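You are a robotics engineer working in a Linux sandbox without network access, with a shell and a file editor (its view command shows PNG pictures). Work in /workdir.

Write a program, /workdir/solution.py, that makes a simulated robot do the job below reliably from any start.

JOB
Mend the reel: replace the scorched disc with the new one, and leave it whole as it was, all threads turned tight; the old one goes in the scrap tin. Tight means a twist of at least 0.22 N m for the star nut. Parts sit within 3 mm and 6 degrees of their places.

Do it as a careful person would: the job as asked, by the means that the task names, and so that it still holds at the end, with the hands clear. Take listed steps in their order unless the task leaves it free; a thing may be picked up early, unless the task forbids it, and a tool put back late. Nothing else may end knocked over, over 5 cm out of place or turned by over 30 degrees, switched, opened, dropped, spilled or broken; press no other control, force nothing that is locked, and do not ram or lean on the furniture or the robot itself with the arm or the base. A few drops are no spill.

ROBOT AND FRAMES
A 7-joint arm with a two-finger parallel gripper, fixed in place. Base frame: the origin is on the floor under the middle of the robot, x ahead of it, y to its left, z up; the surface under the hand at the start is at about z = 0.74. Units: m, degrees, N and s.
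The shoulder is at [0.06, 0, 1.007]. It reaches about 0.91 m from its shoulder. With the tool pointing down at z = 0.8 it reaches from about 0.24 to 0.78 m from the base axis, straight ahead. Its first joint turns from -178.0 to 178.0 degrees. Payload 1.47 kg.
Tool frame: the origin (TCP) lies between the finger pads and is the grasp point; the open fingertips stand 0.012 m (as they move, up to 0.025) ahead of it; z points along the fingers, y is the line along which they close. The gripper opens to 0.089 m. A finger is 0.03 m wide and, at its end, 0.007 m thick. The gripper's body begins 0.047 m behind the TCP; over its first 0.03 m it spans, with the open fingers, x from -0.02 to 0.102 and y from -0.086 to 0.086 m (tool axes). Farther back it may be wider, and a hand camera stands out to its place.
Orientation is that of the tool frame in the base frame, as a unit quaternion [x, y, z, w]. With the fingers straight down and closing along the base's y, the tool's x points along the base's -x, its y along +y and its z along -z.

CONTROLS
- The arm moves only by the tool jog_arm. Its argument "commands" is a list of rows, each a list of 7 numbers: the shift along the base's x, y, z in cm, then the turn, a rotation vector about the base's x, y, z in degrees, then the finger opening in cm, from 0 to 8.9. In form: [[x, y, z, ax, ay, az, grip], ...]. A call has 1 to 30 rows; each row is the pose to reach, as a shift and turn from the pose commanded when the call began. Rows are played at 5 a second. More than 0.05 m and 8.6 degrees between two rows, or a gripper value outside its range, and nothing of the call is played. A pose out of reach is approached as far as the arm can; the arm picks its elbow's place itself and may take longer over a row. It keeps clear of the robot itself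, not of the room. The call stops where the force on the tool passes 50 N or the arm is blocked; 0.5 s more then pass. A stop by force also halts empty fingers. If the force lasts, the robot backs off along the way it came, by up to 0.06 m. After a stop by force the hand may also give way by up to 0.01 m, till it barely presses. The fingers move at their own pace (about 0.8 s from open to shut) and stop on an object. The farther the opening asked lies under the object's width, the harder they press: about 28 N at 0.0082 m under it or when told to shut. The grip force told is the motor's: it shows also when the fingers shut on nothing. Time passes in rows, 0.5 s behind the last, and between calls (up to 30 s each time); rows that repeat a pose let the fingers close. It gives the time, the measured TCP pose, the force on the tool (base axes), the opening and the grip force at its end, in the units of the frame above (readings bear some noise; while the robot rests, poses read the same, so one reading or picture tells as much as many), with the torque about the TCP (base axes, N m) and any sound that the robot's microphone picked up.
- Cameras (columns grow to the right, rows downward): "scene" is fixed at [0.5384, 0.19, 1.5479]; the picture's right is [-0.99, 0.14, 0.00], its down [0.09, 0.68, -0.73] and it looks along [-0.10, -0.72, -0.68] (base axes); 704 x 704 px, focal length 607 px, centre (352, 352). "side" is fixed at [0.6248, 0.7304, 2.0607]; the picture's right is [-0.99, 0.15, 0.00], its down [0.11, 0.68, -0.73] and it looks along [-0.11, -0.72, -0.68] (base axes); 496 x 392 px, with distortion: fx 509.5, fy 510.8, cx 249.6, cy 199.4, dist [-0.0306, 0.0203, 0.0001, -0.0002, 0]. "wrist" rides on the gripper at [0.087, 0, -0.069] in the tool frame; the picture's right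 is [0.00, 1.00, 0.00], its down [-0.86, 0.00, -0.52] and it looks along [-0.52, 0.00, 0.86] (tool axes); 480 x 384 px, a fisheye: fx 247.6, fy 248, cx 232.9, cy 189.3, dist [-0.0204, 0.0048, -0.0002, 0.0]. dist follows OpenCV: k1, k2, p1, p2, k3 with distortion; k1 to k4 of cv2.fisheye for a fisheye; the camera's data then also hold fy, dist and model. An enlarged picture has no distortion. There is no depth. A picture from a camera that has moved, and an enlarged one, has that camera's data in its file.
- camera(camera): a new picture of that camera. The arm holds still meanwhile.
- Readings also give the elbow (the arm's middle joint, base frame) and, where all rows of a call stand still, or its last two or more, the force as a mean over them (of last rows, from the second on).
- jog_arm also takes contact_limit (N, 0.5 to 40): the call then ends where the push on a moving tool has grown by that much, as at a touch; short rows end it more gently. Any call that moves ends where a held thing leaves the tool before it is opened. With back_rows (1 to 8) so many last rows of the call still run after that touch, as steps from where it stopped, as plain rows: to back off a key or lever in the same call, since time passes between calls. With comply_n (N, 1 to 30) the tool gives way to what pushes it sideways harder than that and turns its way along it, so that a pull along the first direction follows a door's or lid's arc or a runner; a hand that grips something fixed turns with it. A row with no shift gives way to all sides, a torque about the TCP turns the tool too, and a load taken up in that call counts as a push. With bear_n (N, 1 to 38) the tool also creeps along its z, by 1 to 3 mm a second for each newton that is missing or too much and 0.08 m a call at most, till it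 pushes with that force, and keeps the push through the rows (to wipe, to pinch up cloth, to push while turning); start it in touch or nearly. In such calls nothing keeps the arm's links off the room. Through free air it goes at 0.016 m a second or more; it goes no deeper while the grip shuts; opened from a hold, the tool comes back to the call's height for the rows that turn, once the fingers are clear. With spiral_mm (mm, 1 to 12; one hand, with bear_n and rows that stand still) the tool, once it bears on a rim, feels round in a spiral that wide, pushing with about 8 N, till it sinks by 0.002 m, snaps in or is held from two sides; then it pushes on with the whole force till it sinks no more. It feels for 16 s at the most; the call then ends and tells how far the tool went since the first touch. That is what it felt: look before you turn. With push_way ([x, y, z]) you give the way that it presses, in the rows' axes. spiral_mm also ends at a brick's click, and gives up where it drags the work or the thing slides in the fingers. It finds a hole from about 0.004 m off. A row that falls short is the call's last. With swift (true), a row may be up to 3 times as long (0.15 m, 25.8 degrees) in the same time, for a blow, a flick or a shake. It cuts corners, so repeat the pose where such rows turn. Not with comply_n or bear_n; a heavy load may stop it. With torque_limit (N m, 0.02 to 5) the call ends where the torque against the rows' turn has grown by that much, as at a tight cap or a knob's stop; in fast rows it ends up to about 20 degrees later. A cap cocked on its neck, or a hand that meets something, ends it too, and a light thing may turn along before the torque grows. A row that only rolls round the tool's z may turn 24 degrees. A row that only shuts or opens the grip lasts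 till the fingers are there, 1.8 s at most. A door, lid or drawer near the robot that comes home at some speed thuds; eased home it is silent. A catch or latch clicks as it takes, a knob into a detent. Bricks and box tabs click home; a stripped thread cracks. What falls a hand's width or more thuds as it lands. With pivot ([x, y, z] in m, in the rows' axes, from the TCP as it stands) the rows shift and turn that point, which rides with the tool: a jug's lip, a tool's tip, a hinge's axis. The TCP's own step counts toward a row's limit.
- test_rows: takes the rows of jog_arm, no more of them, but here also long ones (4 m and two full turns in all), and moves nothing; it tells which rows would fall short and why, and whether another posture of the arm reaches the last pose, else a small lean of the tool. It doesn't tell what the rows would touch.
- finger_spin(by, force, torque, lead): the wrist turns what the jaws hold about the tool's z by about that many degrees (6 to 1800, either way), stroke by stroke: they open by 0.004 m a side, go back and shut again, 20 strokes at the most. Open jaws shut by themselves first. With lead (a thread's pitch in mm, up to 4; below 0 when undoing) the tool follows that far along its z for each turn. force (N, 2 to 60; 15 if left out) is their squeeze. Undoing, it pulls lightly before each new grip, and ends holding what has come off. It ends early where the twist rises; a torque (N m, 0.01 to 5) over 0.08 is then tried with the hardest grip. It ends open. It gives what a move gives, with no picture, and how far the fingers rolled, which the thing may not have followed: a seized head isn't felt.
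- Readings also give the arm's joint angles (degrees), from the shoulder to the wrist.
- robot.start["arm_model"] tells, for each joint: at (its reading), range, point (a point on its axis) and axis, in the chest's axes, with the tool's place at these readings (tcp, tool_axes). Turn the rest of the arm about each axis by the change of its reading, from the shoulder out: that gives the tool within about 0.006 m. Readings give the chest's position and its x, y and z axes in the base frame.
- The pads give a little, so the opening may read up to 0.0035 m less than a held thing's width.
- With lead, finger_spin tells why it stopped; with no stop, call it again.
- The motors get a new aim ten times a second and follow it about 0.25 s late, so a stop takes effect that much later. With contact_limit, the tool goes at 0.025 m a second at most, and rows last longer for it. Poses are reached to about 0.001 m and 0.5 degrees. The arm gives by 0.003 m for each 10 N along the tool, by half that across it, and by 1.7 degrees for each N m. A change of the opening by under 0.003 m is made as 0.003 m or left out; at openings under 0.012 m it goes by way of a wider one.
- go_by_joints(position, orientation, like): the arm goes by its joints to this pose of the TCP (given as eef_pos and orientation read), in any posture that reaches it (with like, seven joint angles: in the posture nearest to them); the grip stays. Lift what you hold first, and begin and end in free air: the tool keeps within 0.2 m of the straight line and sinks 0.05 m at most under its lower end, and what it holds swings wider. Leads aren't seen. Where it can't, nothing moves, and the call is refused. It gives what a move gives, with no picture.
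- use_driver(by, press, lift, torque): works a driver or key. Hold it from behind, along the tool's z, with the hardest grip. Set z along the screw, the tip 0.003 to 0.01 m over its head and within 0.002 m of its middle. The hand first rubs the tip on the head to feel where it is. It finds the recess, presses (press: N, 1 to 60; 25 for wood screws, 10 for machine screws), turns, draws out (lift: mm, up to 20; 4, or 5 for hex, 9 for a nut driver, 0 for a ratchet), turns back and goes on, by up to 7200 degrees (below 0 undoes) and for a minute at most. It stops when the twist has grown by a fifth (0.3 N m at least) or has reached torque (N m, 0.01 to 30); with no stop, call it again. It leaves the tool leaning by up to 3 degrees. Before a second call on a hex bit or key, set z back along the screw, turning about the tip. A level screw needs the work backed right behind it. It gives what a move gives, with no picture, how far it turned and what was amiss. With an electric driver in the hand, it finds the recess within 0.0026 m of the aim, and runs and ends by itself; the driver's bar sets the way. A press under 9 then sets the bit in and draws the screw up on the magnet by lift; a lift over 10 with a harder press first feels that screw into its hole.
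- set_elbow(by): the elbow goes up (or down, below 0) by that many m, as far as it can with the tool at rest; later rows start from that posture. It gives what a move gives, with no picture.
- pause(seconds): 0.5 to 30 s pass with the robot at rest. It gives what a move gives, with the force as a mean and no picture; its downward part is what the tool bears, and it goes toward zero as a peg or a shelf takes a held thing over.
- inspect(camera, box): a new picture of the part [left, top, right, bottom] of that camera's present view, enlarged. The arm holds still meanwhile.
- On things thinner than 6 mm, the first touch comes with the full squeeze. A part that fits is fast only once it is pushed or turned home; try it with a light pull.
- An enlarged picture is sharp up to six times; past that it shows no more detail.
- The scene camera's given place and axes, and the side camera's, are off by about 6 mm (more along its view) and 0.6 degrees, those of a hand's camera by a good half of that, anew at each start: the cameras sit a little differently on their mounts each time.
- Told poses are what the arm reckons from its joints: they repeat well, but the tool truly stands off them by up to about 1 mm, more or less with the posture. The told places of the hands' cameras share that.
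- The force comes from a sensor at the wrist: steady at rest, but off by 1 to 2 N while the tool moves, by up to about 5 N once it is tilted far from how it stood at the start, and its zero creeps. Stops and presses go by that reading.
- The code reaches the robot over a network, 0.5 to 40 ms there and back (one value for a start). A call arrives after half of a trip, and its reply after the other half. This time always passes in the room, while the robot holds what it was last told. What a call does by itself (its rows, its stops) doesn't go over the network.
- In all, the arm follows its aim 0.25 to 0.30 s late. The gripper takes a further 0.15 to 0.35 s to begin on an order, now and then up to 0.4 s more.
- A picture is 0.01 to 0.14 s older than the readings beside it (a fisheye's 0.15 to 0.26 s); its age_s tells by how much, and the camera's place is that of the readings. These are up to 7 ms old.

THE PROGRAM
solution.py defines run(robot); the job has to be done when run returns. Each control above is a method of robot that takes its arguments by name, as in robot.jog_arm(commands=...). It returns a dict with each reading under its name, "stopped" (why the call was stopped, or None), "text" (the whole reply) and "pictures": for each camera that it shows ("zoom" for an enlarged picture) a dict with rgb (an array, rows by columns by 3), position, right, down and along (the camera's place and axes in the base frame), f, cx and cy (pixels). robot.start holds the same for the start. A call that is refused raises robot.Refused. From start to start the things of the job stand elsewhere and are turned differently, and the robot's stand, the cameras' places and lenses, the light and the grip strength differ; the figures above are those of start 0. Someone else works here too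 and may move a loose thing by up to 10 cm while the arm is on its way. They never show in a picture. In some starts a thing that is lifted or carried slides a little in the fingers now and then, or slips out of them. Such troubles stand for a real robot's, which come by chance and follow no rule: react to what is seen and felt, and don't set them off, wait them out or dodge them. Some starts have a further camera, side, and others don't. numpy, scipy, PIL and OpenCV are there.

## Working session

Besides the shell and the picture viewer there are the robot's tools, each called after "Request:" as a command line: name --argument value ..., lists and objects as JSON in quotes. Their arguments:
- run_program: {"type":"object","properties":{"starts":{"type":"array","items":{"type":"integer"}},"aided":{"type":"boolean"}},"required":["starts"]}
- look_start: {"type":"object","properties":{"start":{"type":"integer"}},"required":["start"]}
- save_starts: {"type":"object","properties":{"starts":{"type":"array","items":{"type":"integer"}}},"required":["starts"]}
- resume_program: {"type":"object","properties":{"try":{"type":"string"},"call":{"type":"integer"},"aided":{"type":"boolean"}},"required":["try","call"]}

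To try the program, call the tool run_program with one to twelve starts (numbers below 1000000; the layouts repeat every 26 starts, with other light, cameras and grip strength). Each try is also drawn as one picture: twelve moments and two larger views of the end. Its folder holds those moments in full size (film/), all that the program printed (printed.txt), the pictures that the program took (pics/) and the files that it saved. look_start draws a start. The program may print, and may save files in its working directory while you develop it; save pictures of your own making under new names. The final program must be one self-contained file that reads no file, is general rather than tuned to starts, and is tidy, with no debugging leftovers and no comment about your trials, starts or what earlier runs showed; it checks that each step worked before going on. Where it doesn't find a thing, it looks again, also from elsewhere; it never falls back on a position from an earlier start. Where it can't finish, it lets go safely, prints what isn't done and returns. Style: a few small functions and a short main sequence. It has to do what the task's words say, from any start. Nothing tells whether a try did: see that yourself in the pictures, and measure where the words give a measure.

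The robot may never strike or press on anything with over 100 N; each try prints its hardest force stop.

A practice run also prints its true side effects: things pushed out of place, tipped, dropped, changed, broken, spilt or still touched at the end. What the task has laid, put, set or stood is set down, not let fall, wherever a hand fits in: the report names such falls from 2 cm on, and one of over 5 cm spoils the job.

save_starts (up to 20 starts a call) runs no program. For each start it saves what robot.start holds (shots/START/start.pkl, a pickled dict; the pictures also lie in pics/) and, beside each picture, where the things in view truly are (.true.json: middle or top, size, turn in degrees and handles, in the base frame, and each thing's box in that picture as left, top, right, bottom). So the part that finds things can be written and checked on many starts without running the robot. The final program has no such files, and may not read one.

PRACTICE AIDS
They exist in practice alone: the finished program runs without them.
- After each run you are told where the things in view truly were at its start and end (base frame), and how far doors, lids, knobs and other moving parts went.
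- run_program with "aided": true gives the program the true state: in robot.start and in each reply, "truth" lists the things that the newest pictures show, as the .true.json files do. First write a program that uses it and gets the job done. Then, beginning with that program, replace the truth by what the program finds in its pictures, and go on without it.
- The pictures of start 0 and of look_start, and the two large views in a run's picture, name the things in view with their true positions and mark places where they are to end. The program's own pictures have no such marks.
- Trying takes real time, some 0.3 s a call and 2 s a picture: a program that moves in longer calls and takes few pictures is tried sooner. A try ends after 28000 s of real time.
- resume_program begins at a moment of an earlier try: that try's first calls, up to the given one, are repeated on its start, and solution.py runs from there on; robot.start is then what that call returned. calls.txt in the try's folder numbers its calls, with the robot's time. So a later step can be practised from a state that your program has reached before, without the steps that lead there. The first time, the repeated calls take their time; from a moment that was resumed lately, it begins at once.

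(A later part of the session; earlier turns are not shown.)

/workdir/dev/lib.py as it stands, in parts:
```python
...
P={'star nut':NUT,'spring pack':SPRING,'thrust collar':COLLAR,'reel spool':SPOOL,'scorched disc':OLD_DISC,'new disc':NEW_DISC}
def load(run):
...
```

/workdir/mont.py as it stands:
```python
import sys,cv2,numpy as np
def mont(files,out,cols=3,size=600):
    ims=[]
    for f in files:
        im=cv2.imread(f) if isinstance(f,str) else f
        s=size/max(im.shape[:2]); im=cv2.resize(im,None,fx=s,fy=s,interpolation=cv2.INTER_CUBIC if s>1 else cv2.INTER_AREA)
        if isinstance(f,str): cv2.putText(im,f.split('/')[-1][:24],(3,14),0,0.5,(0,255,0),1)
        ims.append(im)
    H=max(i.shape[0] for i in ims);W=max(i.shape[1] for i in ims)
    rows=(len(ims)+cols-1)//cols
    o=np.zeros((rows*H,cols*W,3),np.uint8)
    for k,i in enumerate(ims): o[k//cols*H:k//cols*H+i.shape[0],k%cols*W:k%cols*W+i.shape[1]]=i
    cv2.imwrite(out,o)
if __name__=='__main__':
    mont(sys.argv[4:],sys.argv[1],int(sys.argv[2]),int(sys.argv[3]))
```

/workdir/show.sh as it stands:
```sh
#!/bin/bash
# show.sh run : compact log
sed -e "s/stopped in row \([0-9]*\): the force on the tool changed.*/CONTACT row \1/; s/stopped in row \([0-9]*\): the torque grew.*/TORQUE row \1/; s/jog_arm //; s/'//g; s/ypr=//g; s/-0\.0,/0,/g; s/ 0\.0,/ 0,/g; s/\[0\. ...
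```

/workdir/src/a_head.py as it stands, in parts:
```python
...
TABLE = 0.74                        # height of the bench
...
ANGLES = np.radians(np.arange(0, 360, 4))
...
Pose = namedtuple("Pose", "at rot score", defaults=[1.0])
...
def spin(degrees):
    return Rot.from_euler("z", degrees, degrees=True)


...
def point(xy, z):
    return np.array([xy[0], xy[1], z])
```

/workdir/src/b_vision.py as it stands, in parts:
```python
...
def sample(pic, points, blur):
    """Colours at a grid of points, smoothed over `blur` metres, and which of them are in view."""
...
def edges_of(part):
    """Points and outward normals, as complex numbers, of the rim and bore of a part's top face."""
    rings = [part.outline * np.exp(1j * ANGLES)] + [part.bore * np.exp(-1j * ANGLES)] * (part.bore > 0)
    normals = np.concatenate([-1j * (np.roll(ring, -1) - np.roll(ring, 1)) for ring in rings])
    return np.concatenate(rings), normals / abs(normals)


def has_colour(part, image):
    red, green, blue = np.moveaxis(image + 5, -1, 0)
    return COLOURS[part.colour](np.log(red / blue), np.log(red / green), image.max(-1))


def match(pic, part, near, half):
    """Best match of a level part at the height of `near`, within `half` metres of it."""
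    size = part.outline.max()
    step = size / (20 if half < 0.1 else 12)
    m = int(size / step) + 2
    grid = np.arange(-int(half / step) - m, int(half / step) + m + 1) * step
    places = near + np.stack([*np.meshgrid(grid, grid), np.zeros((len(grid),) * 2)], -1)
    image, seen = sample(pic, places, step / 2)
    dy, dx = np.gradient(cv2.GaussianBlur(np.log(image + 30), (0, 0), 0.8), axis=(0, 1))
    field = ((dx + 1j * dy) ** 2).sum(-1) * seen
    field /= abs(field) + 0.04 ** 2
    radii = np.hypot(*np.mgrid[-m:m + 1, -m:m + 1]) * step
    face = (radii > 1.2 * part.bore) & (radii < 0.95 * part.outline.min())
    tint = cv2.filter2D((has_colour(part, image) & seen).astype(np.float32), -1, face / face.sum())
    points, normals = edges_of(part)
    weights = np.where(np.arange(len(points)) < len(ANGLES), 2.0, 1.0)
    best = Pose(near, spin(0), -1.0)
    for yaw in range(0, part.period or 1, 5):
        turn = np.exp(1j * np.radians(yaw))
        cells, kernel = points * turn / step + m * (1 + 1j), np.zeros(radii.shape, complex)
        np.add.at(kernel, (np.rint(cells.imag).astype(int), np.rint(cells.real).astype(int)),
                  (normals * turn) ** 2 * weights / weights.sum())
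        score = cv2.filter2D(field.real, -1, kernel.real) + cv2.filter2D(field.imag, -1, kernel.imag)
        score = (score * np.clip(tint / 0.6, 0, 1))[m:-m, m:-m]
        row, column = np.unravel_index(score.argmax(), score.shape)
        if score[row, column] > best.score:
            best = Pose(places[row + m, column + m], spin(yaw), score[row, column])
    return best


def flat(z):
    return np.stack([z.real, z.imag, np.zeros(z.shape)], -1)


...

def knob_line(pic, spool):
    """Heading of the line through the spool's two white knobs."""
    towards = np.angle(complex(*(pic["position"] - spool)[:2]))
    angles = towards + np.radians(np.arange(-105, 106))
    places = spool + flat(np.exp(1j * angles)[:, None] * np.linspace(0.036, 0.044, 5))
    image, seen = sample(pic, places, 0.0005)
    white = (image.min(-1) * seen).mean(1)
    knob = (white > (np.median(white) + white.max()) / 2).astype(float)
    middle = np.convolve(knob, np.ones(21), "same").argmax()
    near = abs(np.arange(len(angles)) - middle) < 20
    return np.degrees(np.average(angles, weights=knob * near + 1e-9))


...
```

View /workdir/runs/015_start7/film/09_271s.png

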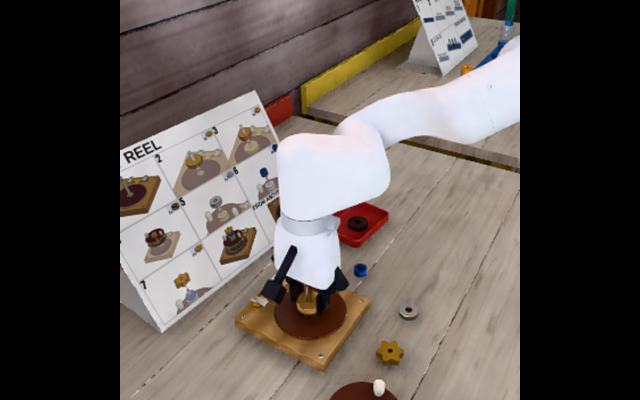

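```bash
cd /workdir; cp -r src dev/src_v1; python3 - <<'E'
import re
p='/workdir/src/b_vision.py'; s=open(p).read()
a=s.index('def match(pic'); b=s.index('def flat(z)')
s=s[:a]+'''def matches(pic, part, near, half):
    """Matches of a level part at the height of `near` and within `half` metres of it, the best first."""
    size = part.outline.max()
    step = size / (20 if half < 0.1 else 12)
    m = int(size / step) + 2
    grid = np.arange(-int(half / step) - m, int(half / step) + m + 1) * step
    places = near + np.stack([*np.meshgrid(grid, grid), np.zeros((len(grid),) * 2)], -1)
    image, seen = sample(pic, places, step / 2)
    dy, dx = np.gradient(cv2.GaussianBlur(np.log(image + 30), (0, 0), 0.8), axis=(0, 1))
    field = ((dx + 1j * dy) ** 2).sum(-1) * seen
    field /= abs(field) + 0.04 ** 2
    radii = np.hypot(*np.mgrid[-m:m + 1, -m:m + 1]) * step
    face = (radii > 1.2 * part.bore) & (radii < 0.95 * part.outline.min())
    tint = cv2.filter2D((has_colour(part, image) & seen).astype(np.float32), -1, face / face.sum())
    yaws, layers = range(0, part.period or 1, 5), []
    for kernel in (template(part, yaw, step, m) for yaw in yaws):
        layers.append(cv2.filter2D(field.real, -1, kernel.real) + cv2.filter2D(field.imag, -1, kernel.imag))
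    scores = np.pad((np.max(layers, 0) * np.clip(tint / 0.6, 0, 1))[m:-m, m:-m], m, constant_values=-1)
    while True:
        row, column = np.unravel_index(scores.argmax(), scores.shape)
        yaw = yaws[np.argmax([layer[row, column] for layer in layers])]
        yield Pose(places[row, column], spin(yaw), scores[row, column])
        scores[row - m:row + m, column - m:column + m] = -1


def match(pic, part, near, half):
    return next(matches(pic, part, near, half))


def best(poses):
    return max(poses, key=lambda pose: pose.score)


'''+s[b:]
s=s.replace('''def matches(pic''','''def template(part, yaw, step, m):
    """The directions of a part's edges on a grid of that step, `m` cells to each side."""
    points, normals = edges_of(part)
    weights = np.where(np.arange(len(points)) < len(ANGLES), 2.0, 1.0)
    turn = np.exp(1j * np.radians(yaw))
    cells, kernel = points * turn / step + m * (1 + 1j), np.zeros((2 * m + 1,) * 2, complex)
    np.add.at(kernel, (np.rint(cells.imag).astype(int), np.rint(cells.real).astype(int)),
              (normals * turn) ** 2 * weights / weights.sum())
    return kernel


def matches(pic''')
s=s.replace('''def knob_line(''','''def on_sight_line(pic, at, z):
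    """The point at height `z` that the camera sees in line with `at`."""
    ray = at - pic["position"]
    return at + ray * (z - at[2]) / ray[2]


def crossing(views):
    """The height at which two lines of sight, each a picture and a point, meet, and their gap there."""
    def gap(z):
        first, second = (on_sight_line(pic, at, z[0]) for pic, at in views)
        return 1000 * (first - second)

    solved = least_squares(gap, [views[1][1][2]])
    return solved.x[0], np.linalg.norm(solved.fun) / 1000


def knob_line(''')
open(p,'w').write(s)
E
cat > dev/t6.py <<'E'
exec(open('/workdir/dev/lib.py').read())
D=pickle.load(open('/workdir/dev/D.pkl','rb'))
for d in D[::9]:
    if d['kind']!='look': continue
    t=time.time(); r=[match(d['pic'],P[d['name']],point(d['top'],TABLE+P[d['name']].height+l),0.08).score for l in np.arange(0,.11,.02)]
    print(d['name'],d['top'],np.array(r),'%.2f s'%(time.time()-t))
E
python3 dev/t6.py; for s in 0 3 4 5 6 8 9; do ./show.sh runs/015_start$s 200 | tail -n 12 | head -n 5; grep "fit_mount" runs/015_start$s/printed.txt | sed 's/.*->//'; done | cut -c1-170 | head -40
```

```text
new disc [ 0.41 -0.46  0.75] [0.94 0.63 0.38 0.31 0.28 0.37] 0.09 s
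reel spool [0.66 0.3  0.82] [0.41 0.45 0.61 0.36 0.39 0.27] 0.16 s
reel spool [0.55 0.48 0.78] [0.24 0.2  0.21 0.17 0.17 0.19] 0.15 s
reel spool [0.55 0.48 0.78] [0.97 0.59 0.38 0.37 0.31 0.6 ] 0.15 s
thrust collar [ 0.61 -0.33  0.83] [0.38 0.34 0.32 0.39 0.73 0.35] 0.14 s
reel spool [ 0.58 -0.11  0.78] [0.97 0.58 0.38 0.34 0.29 0.4 ] 0.16 s
317 t500 pause p [ 538.3 -395.3  867. ] yaw 36.5 j7 -73.3 F [-0.38, -0.41, 0.22] Tz 0.08 o 0.0393  
318 t501 pause p [ 538.3 -395.3  867. ] yaw 36.4 j7 -73.3 F [-0.5, -0.46, 0.16] Tz 0.15 o 0.0393  
   > twist () -> 0.1800
319 t502 {rows: 1, last: [0, 0, 0, 0, 0, -4.0, 2.9]} p [ 538.4 -395.3  867. ] yaw 33.4 j7 -70.4 F [-0.5, -0.7, 0.5] Tz 0.75 o 0.0396  
320 t503 pause p [ 538.4 -395.3  867. ] yaw 32.7 j7 -69.8 F [-0.32, -0.46, 0.35] Tz 0.32 o 0.0396  
 ([ 0.0052 -0.0009 -0.0055  0.0026 -0.0088  0.    ],Pose([ 538.6 -395.4  856.9] ypr=[45. -0.  0.] s=0.73))
324 t493 pause p [660.4 299.8 866.8] yaw 102.6 j7 -68.7 F [-0.43, -0.9, -0.29] Tz 0.15 o 0.0394  
325 t494 pause p [660.4 299.8 866.8] yaw 102.6 j7 -68.7 F [-0.5, -0.86, -0.25] Tz 0.24 o 0.0394  
   > twist () -> 0.2700
326 t496 {rows: 1, last: [0, 0, 0, 0, 0, -4.0, 2.9]} p [660.3 300.2 866.8] yaw 98.8 j7 -65.2 F [0.2, 1.4, -0.8] Tz 0.38 o 0.0398  
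327 t497 pause p [660.3 300.2 866.9] yaw 98.6 j7 -65.1 F [0.34, 2.38, -1.78] Tz 0.34 o 0.0398  
 ([ 0.0044 -0.0017 -0.0072 -0.003  -0.0091  0.0004],Pose([660.2 300.3 857. ] ypr=[30.  0.  0.] s=0.69))
324 t499 pause p [660.2 249.  866.6] yaw 102.5 j7 -76.0 F [-0.18, -0.33, 0.63] Tz 0.19 o 0.0391  
325 t500 pause p [660.2 249.  866.6] yaw 102.5 j7 -75.9 F [-0.12, -0.63, 0.43] Tz 0.05 o 0.0391  
   > twist () -> 0.1950
326 t501 {rows: 1, last: [0, 0, 0, 0, 0, -4.0, 2.9]} p [660.3 248.8 866.8] yaw 99.5 j7 -73.1 F [-2.6, -2.5, 0.2] Tz 0.54 o 0.0391  
327 t502 pause p [660.3 248.7 866.8] yaw 99.0 j7 -72.7 F [-3.04, -2.42, 0.15] Tz 0.42 o 0.0391  
 ([ 0.0032  0.0032 -0.0081  0.0061 -0.0028 -0.0007],Pose([659.9 250.  857. ] ypr=[29.9  0.   0. ] s=0.65))
325 t513 pause p [660.7 198.9 867.2] yaw 99.5 j7 -76.5 F [-3.15, -2.81, -0.23] Tz 0.25 o 0.0393  
326 t514 pause p [660.7 198.9 867.2] yaw 99.5 j7 -76.4 F [-3.29, -2.86, -0.13] Tz 0.2 o 0.0393  
   > twist () -> 0.2400
327 t515 {rows: 1, last: [0, 0, 0, 0, 0, -4.0, 2.9]} p [660.6 198.9 867.2] yaw 96.3 j7 -73.6 F [-3.4, -3.2, -0.1] Tz 0.62 o 0.0393  
328 t516 pause p [660.6 198.9 867.2] yaw 95.8 j7 -73.2 F [-3.27, -3.03, -0.09] Tz 0.37 o 0.0393  
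 ([ 0.0009  0.0031 -0.0026  0.0044 -0.0092 -0.0007],Pose([660.6 199.8 857. ] ypr=[29.6  0.   0. ] s=0.64))
322 t496 pause p [ 714.8 -219.5  868.4] yaw 59.6 j7 -75.2 F [0.07, -0.05, 0.29] Tz 0.18 o 0.0391  
323 t496 pause p [ 714.4 -219.6  868.2] yaw 59.6 j7 -75.1 F [-0.1, -0.02, 0.29] Tz 0.27 o 0.0391  
   > twist () -> 0.2675
324 t497 {rows: 1, last: [0, 0, 0, 0, 0, -4.0, 2.9]} p [ 714.4 -219.5  868.2] yaw 56.6 j7 -72.3 F [-1.1, -0.4, -0.3] Tz 0.68 o 0.0396  
325 t498 pause p [ 714.4 -219.5  868.1] yaw 55.9 j7 -71.7 F [0.11, -0.47, 0.05] Tz 0.38 o 0.0396  
 ([ 0.0054  0.0015 -0.0048 -0.0013 -0.0063 -0.0004],Pose([ 715.1 -219.   856.9] ypr=[45. -0.  0.] s=0.68))
329 t494 pause p [660.6 199.3 867. ] yaw 92.5 j7 -67.6 F [-1.2, -0.47, -2.74] Tz 0.3 o 0.0397  
330 t495 pause p [660.6 199.3 867. ] yaw 92.5 j7 -67.5 F [-0.93, -0.41, -2.7] Tz 0.16 o 0.0397  
   > twist () -> 0.2775
331 t496 {rows: 1, last: [0, 0, 0, 0, 0, -4.0, 2.9]} p [660.5 199.  867. ] yaw 89.1 j7 -64.3 F [-1.0, -1.1, -2.3] Tz 0.6 o 0.0397  
332 t496 pause p [660.5 199.1 867.1] yaw 88.7 j7 -63.9 F [-1.0, -1.01, -2.32] Tz 0.42 o 0.0397  
 ([ 0.0019  0.0003 -0.0007 -0.0023 -0.0085 -0.0001],Pose([660.9 199.2 856.9] ypr=[29.6  0.   0. ] s=0.67))
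317 t481 pause p [ 607.8 -325.2  866.9] yaw 41.8 j7 -71.3 F [-0.93, -1.01, -6.76] Tz 0.09 o 0.0392  
318 t482 pause p [ 607.8 -325.2  866.8] yaw 41.8 j7 -71.2 F [-0.93, -1.03, -6.98] Tz 0.09 o 0.0392  
   > twist () -> 0.1675
319 t483 {rows: 1, last: [0, 0, 0, 0, 0, -4.0, 2.9]} p [ 607.8 -325.1  866.7] yaw 39.0 j7 -68.5 F [-1.8, -0.7, -7.4] Tz 0.72 o 0.0392  
```

```bash
cd /workdir; ./show.sh runs/015_start4 170 | awk '/===== shift_part.*star nut,screw_on/,0' | grep -v "pause" | cut -c1-170 | awk 'NR>18' | head -75; python3 - <<'E'
import pickle
for s in range(26):
    st=pickle.load(open(f'/workdir/shots/{s}/start.pkl','rb')); print(s,st['eef_pos'],st['joint angles'],end=' | ' if s%2==0 else '\n')
E
```

```text
252 t371 {rows: 3, last: [0, 0, 9.5, 0, 0, 0, 5.9]} p [510.  245.8 919.4] yaw 92.4 j7 -61.3 F [-0.2, -0.4, 0.1] Tz -0.01 o 0.0592  
253 t374 {rows: 8, last: [0.04, 0, 0, 0, 0, 59.64, 5.9]} p [510.4 246.2 919.7] yaw 151.8 j7 -119.7 F [0.1, -0.1, 0.3] Tz -0.01 o 0.0592  
254 t375 {rows: 3, last: [0, 0, -9.5, 0, 0, 0, 5.9]} p [511.2 246.2 824.6] yaw 151.8 j7 -116.4 F [-0.3, -0.3, 0.7] Tz 0.01 o 0.0592  
256 inspect {camera: wrist, box: [135, 94, 328, 265]}
   > match (star nut,[0.51   0.2463 0.7558],0.0500) -> Pose([510.  246.3 755.8] [30.  0.  0.] s=0.83)
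   > refine (star nut,Pose([510.  246.3 755.8] [30.  0.  0.] s=0.83)) -> Pose([509.7 246.3 755.8] [31.2  0.   0. ] s=0.68)
   > look (star nut,Pose([510.  246.3 755.8] [31.9 -0.   0. ] s=0.94)) -> Pose([509.7 246.3 755.8] [31.2  0.   0. ] s=0.68)
   > find (star nut) -> Pose([509.7 246.3 755.8] [31.2  0.   0. ] s=0.68)
257 t377 {rows: 1, last: [-0.03, 0, -2.88, 0, 0, -0.68, 5.5]} p [510.  246.7 796.1] yaw 151.2 j7 -115.2 F [0.3, -0.2, 0.7] Tz -0.01 o 0.0552  
258 t379 {contact_limit: 4, rows: 7, last: [0, 0, -3.0, 0, 0, 0, 5.5]} p [510.2 247.1 766.1] yaw 151.2 j7 -114.0 F [-0.2, -0.5, 0.5] Tz 0.0 o 0.0552  
259 t381 {rows: 2, last: [0, 0, 0, 0, 0, 0, 2.9]} p [510.7 246.2 766.1] yaw 151.2 j7 -114.1 F [0.07, -0.54, 0.65] Tz 0.0 o 0.0389  
260 t382 {rows: 3, last: [0, 0, 2.0, 0, 0, 0, 2.9]} p [510.2 246.  786.1] yaw 151.2 j7 -114.8 F [-0.3, 0, -0.2] Tz 0.0 o 0.0389  
261 t383 {rows: 4, last: [0, 0, 13.38, 0, 0, 0, 2.9]} p [509.5 246.1 919. ] yaw 151.2 j7 -119.0 F [-0.8, -0.3, -0.7] Tz -0.01 o 0.0389  
262 t384 {rows: 4, last: [15.02, 0.37, 0, 0, 0, -8.56, 2.9]} p [660.5 250.3 921.5] yaw 142.7 j7 -115.1 F [0.1, -0.3, 0.4] Tz -0.01 o 0.0389  
263 t386 {rows: 1, last: [0, 0, -2.85, 0, 0, 0, 2.9]} p [660.4 250.3 891.5] yaw 142.7 j7 -114.9 F [-0.3, -0.3, -0.1] Tz 0.0 o 0.0389  
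265 inspect {camera: wrist, box: [151, 192, 312, 308]}
      T star nut [0.66, 0.251, 0.874] yaw 83.0 tilt 0 [0.865, 0.882]
   > match (star nut,[0.6604 0.2503 0.881 ],0.0150) -> Pose([660.4 250.3 881. ] [25.  0.  0.] s=0.78)
   > refine (star nut,Pose([660.4 250.3 881. ] [25.  0.  0.] s=0.78),0.0005,0.1000) -> Pose([660.3 250.3 881.1] [23.   0.1  1. ] s=0.93)
   > in_hand (star nut) -> Pose([-0.   0.  10.3] [ 119.7    0.  -179. ] s=0.93)
266 t389 {rows: 1, last: [0, 0, -0.02, 0, 0, 0, 2.9]} p [660.3 250.3 891.4] yaw 142.7 j7 -114.9 F [-0.3, -0.4, -0.2] Tz 0.0 o 0.0389  
   > twist () -> 0.0000
271 t395 {contact_limit: 3, rows: 13, last: [0, 0, -2.5, 0, 0, 0, 2.9]} p [660.6 249.5 874.5] yaw 142.7 j7 -114.7 F [0.8, -0.5, 0.5] Tz -0.04 o 0.0389 CONTACT row 10
272 t400 {rows: 21, last: [0.01, 0, -0.08, 0, 0, 120.0, 2.9]} p [660.  250.4 873.6] yaw -97.2 j7 109.0 F [-0.8, 1.3, 0.3] Tz -0.04 o 0.0389  
273 t401 {contact_limit: 4, rows: 7, last: [0, 0, 1.2, 0, 0, 0, 2.9]} p [660.  250.4 873.6] yaw -97.2 j7 109.0 F [-0.6, 0.9, 0.2] Tz -0.02 o 0.0389 CONTACT row 3
274 t402 {rows: 1, last: [0, 0, 0, 0, 0, 0, 2.9]} p [660.  250.4 873.6] yaw -97.1 j7 109.0 F [-1.01, 1.54, 0.41] Tz -0.04 o 0.0389  
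   > nut_is_caught () -> True
275 t403 {rows: 1, last: [0, 0, 0, 0, 0, 0, 5.5]} p [660.4 249.5 873.6] yaw -97.2 j7 108.9 F [-0.44, 0.38, 0.68] Tz -0.01 o 0.0548  
276 t406 {rows: 12, last: [0, 0, 0, 0, 0, -120.0, 5.5]} p [660.3 250.1 873.9] yaw 142.7 j7 -114.1 F [-0.1, -0.3, 0.7] Tz 0.0 o 0.0548  
277 t408 {rows: 2, last: [0, 0, 0, 0, 0, 0, 2.9]} p [660.1 249.7 873.9] yaw 142.7 j7 -114.0 F [-0.88, -0.89, 0.94] Tz 0.01 o 0.0391  
278 t411 {torque_limit: 0.15, rows: 16, last: [0, 0, -0.08, 0, 0, 120.0, 2.9]} p [660. 250. 873.] yaw -97.3 j7 109.1 F [-3.0, -2.6, 1.4] Tz 0.03 o 0.0391  
279 t413 {rows: 1, last: [0, 0, 0, 0, 0, 0, 5.5]} p [660.  250.  873.1] yaw -97.2 j7 109.1 F [0.11, -0.69, 0.6] Tz -0.01 o 0.0548  
280 t416 {rows: 12, last: [0, 0, 0, 0, 0, -120.0, 5.5]} p [661.  250.7 873.7] yaw 142.9 j7 -114.2 F [0.1, -0.1, 0.9] Tz -0.01 o 0.0552  
281 t417 {rows: 2, last: [0, 0, 0, 0, 0, 0, 2.9]} p [660.4 249.6 873.6] yaw 142.8 j7 -114.1 F [-1.17, -1.16, 0.94] Tz 0.0 o 0.0391  
282 t421 {torque_limit: 0.15, rows: 16, last: [0, 0, -0.08, 0, 0, 120.0, 2.9]} p [659.9 250.4 872.5] yaw -97.4 j7 109.2 F [-1.7, -0.5, 0.7] Tz 0.02 o 0.0391  
283 t422 {rows: 1, last: [0, 0, 0, 0, 0, 0, 5.5]} p [660.5 249.3 872.6] yaw -97.5 j7 109.2 F [-0.07, -0.13, 0.38] Tz 0.0 o 0.0552  
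284 t426 {rows: 12, last: [0, 0, 0, 0, 0, -120.0, 5.5]} p [661.3 250.3 872.8] yaw 142.7 j7 -114.0 F [0.2, -0.3, 0.2] Tz -0.01 o 0.0552  
285 t427 {rows: 2, last: [0, 0, 0, 0, 0, 0, 2.9]} p [660.6 249.7 872.6] yaw 142.7 j7 -114.0 F [-1.1, -1.08, 0.7] Tz -0.01 o 0.0389  
286 t431 {torque_limit: 0.15, rows: 16, last: [0, 0, -0.08, 0, 0, 120.0, 2.9]} p [660.2 250.1 871.7] yaw -97.9 j7 109.9 F [-3.5, -0.8, 1.0] Tz 0.03 o 0.0389  
287 t432 {rows: 1, last: [0, 0, 0, 0, 0, 0, 5.5]} p [660.2 250.2 871.8] yaw -98.0 j7 110.0 F [-0.04, -0.34, 0.41] Tz -0.01 o 0.0548  
288 t435 {rows: 12, last: [0, 0, 0, 0, 0, -120.0, 5.5]} p [660.7 249.5 871.2] yaw 143.0 j7 -114.1 F [0, -0.1, 0.3] Tz -0.01 o 0.0552  
289 t437 {rows: 2, last: [0, 0, 0, 0, 0, 0, 2.9]} p [660.2 249.6 871.2] yaw 142.4 j7 -113.6 F [-0.85, -1.06, 0.88] Tz 0.0 o 0.0391  
290 t441 {torque_limit: 0.15, rows: 16, last: [0, 0, -0.08, 0, 0, 120.0, 2.9]} p [660.1 250.1 870.4] yaw -97.7 j7 109.6 F [-5.1, -2.9, 0.8] Tz 0.02 o 0.0391  
291 t442 {rows: 1, last: [0, 0, 0, 0, 0, 0, 5.5]} p [660.2 250.2 870.5] yaw -97.9 j7 109.7 F [-0.48, -0.68, 0.25] Tz -0.01 o 0.0548  
292 t445 {rows: 12, last: [0, 0, 0, 0, 0, -120.0, 5.5]} p [660.7 250.8 870.9] yaw 142.8 j7 -114.0 F [0.4, -0.1, 0.5] Tz -0.02 o 0.0552  
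293 t447 {rows: 2, last: [0, 0, 0, 0, 0, 0, 2.9]} p [660.8 249.3 870.8] yaw 142.7 j7 -114.1 F [-0.43, -1.03, 0.63] Tz 0.0 o 0.0391  
294 t451 {torque_limit: 0.15, rows: 16, last: [0, 0, -0.08, 0, 0, 120.0, 2.9]} p [660.3 250.8 869.9] yaw -97.5 j7 109.4 F [-1.2, 0.6, 0.7] Tz -0.03 o 0.0391  
295 t452 {rows: 1, last: [0, 0, 0, 0, 0, 0, 5.5]} p [660.8 249.4 870. ] yaw -97.2 j7 109.0 F [-0.54, 0.22, 0.46] Tz -0.01 o 0.0552  
296 t455 {rows: 12, last: [0, 0, 0, 0, 0, -120.0, 5.5]} p [660.6 250.4 870.2] yaw 143.0 j7 -114.1 F [0, -0.2, 0.4] Tz -0.01 o 0.0552  
297 t456 {rows: 2, last: [0, 0, 0, 0, 0, 0, 2.9]} p [660.3 249.4 869.9] yaw 142.6 j7 -113.9 F [-0.8, -1.47, 0.86] Tz 0.02 o 0.0389  
298 t460 {torque_limit: 0.15, rows: 16, last: [0, 0, -0.08, 0, 0, 120.0, 2.9]} p [660.  250.3 868.8] yaw -97.5 j7 109.5 F [-3.9, -1.6, 1.3] Tz 0.03 o 0.0389  
299 t462 {rows: 1, last: [0, 0, 0, 0, 0, 0, 5.5]} p [660.  250.3 869. ] yaw -97.7 j7 109.7 F [0.1, -0.65, 0.43] Tz -0.01 o 0.0552  
300 t465 {rows: 12, last: [0, 0, 0, 0, 0, -120.0, 5.5]} p [660.6 250.  869.2] yaw 142.9 j7 -114.2 F [-0.1, -0.6, 0.2] Tz -0.01 o 0.0552  
301 t466 {rows: 2, last: [0, 0, 0, 0, 0, 0, 2.9]} p [660.4 249.5 869.3] yaw 142.8 j7 -114.2 F [-0.73, -1.12, 0.74] Tz 0.0 o 0.0391  
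302 t470 {torque_limit: 0.15, rows: 16, last: [0, 0, -0.08, 0, 0, 120.0, 2.9]} p [660.  250.3 868.3] yaw -97.4 j7 109.5 F [-4.9, -2.2, 1.5] Tz -0.01 o 0.0391  
303 t471 {rows: 1, last: [0, 0, 0, 0, 0, 0, 5.5]} p [660.8 249.9 868.7] yaw -97.5 j7 109.4 F [-0.91, -0.71, 0.43] Tz -0.01 o 0.0552  
304 t474 {rows: 12, last: [0, 0, 0, 0, 0, -120.0, 5.5]} p [660.5 250.4 868.3] yaw 142.8 j7 -113.8 F [0.4, -0.2, 0.8] Tz 0.0 o 0.0552  
305 t476 {rows: 2, last: [0, 0, 0, 0, 0, 0, 2.9]} p [660.6 249.6 868.3] yaw 142.7 j7 -113.8 F [-0.4, -0.86, 0.73] Tz 0.0 o 0.0391  
306 t480 {torque_limit: 0.15, rows: 16, last: [0, 0, -0.08, 0, 0, 120.0, 2.9]} p [660.1 250.6 867.2] yaw -97.4 j7 109.5 F [-2.4, 0, 0.7] Tz 0.05 o 0.0391  
307 t481 {rows: 1, last: [0, 0, 0, 0, 0, 0, 5.5]} p [660.3 249.7 867.5] yaw -97.5 j7 109.4 F [-0.55, 0.07, 0.29] Tz -0.01 o 0.0552  
308 t484 {rows: 12, last: [0, 0, 0, 0, 0, -120.0, 5.5]} p [660.7 250.1 867.6] yaw 142.8 j7 -113.5 F [0.3, -0.3, 0.4] Tz -0.01 o 0.0552  
309 t485 {rows: 2, last: [0, 0, 0, 0, 0, 0, 2.9]} p [660.7 249.3 868. ] yaw 142.8 j7 -113.5 F [-0.05, -0.31, 0.64] Tz 0.01 o 0.0391  
310 t486 {torque_limit: 0.15, rows: 16, last: [0, 0, -0.08, 0, 0, 120.0, 2.9]} p [660.6 249.2 867.9] yaw 129.8 j7 -101.4 F [1.4, -0.4, 0.4] Tz -0.13 o 0.0391 TORQUE row 2
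311 t487 {rows: 1, last: [0, 0, 0, 0, 0, -4.0, 2.9]} p [660.6 249.1 867.9] yaw 126.7 j7 -98.5 F [1.8, -0.2, 0.4] Tz 0.18 o 0.0391  
312 t488 {rows: 1, last: [0, 0, 0, 0, 0, -4.0, 2.9]} p [660.5 249.1 867.9] yaw 122.5 j7 -94.6 F [1.8, 0.3, 0.7] Tz 0.19 o 0.0391  
313 t489 {rows: 1, last: [0, 0, 0, 0, 0, -4.0, 2.9]} p [660.5 249.  867.8] yaw 118.7 j7 -91.1 F [-0.9, -0.6, 0.6] Tz 0.25 o 0.0391  
314 t489 {rows: 1, last: [0, 0, 0, 0, 0, -4.0, 2.9]} p [660.4 249.  867.8] yaw 114.9 j7 -87.5 F [-1.0, -2.0, 1.8] Tz 0.3 o 0.0391  
315 t490 {rows: 1, last: [0, 0, 0, 0, 0, -4.0, 2.9]} p [660.4 249.  867.7] yaw 110.8 j7 -83.8 F [-0.6, -1.2, 1.3] Tz 0.36 o 0.0391  
316 t491 {rows: 1, last: [0, 0, 0, 0, 0, -4.0, 2.9]} p [660.3 249.  867.7] yaw 106.8 j7 -80.1 F [-1.1, -1.6, 1.1] Tz 0.45 o 0.0389  
   > twist () -> 0.0950
321 t496 {rows: 1, last: [0, 0, 0, 0, 0, -4.0, 2.9]} p [660.2 249.1 866.8] yaw 103.2 j7 -76.7 F [1.9, 0.2, 0.4] Tz 0.53 o 0.0391  
   > twist () -> 0.1950
326 t501 {rows: 1, last: [0, 0, 0, 0, 0, -4.0, 2.9]} p [660.3 248.8 866.8] yaw 99.5 j7 -73.1 F [-2.6, -2.5, 0.2] Tz 0.54 o 0.0391  
   > twist () -> 0.3025
331 t506 {rows: 1, last: [0, 0, 0, 0, 0, 0, 5.5]} p [660.5 249.2 868.1] yaw 98.2 j7 -72.0 F [-1.26, -1.22, -0.58] Tz -0.01 o 0.0552  
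0 [0.0394, -0.5031, 1.1037] [-92.0, 5.6, -0.4, 87.8, 0.1, 86.6, 87.6] | 1 [0.3976, 0.237, 1.074] [46.4, -13.1, -9.9, 113.0, -2.3, 80.0, -142.9]
2 [0.2537, 0.2988, 1.0665] [56.2, -24.0, 0.7, 123.9, 0.2, 79.9, -123.3] | 3 [0.3842, 0.2585, 1.1213] [41.3, -11.5, -2.4, 103.9, -0.4, 87.6, -140.8]
4 [0.352, 0.3003, 1.1277] [45.9, -10.4, 0.0, 101.6, 0.0, 88.8, -134.2] | 5 [0.4548, -0.04, 1.1229] [73.7, -35.6, -54.8, 104.9, -28.6, 96.5, -158.9]
6 [0.3907, -0.0384, 1.0494] [65.8, -52.3, -47.2, 127.4, -35.6, 93.1, -149.8] | 7 [0.4422, 0.0673, 1.1037] [85.6, -36.8, -52.7, 110.2, -28.6, 93.6, -142.8]
8 [0.4507, -0.1064, 1.0467] [-42.5, -16.0, 23.8, 118.8, 6.6, 75.9, 158.9] | 9 [0.301, -0.345, 1.0627] [-54.7, -11.3, -0.4, 113.2, -0.1, 78.1, 124.9]
10 [0.4308, 0.2585, 1.0594] [35.3, -5.4, -0.4, 107.7, -0.1, 77.7, -145.0] | 11 [0.0498, -0.4494, 1.051] [-91.4, -5.7, 0.0, 109.4, 0.0, 76.4, 88.6]
12 [0.3607, -0.3669, 1.0546] [-49.9, -1.1, -0.7, 103.8, 0.0, 77.2, 129.3] | 13 [0.4004, 0.1908, 1.1119] [67.6, -19.9, -30.8, 109.9, -10.0, 87.4, -141.2]
14 [0.377, 0.1068, 1.1442] [72.7, -34.7, -35.1, 111.3, -19.2, 97.7, -140.0] | 15 [0.3301, 0.3925, 1.0912] [55.1, -0.2, 0.3, 96.8, 0.0, 83.4, -124.6]
16 [0.424, 0.3246, 1.0482] [40.0, 1.6, 1.8, 101.7, -0.1, 76.7, -138.2] | 17 [0.3679, -0.138, 1.0817] [-94.6, -47.4, 45.0, 121.7, 31.5, 95.0, 122.4]
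18 [0.2606, 0.3901, 1.0598] [61.8, -7.9, 0.9, 110.3, 0.1, 77.7, -117.3] | 19 [0.4061, -0.2774, 1.0602] [-36.0, -7.1, -2.5, 109.4, -0.3, 77.6, 141.5]
20 [0.417, 0.1037, 1.1269] [87.6, -36.4, -47.9, 108.7, -26.4, 96.7, -137.4] | 21 [0.3797, 0.0961, 1.0648] [68.6, -38.3, -36.9, 126.5, -22.3, 86.2, -140.6]
22 [0.2276, 0.3053, 1.0593] [59.1, -25.4, 1.8, 126.2, 0.7, 79.2, -119.4] | 23 [0.3785, -0.2665, 1.1039] [-36.1, -11.9, -3.4, 107.0, -0.7, 84.8, 140.7]
24 [0.2145, 0.4469, 1.1392] [70.7, 0.8, 0.3, 87.7, 0.0, 91.5, -109.0] | 25 [0.3934, -0.1705, 1.1121] [-38.0, -19.7, 8.7, 112.7, 2.9, 86.8, 149.9]
```

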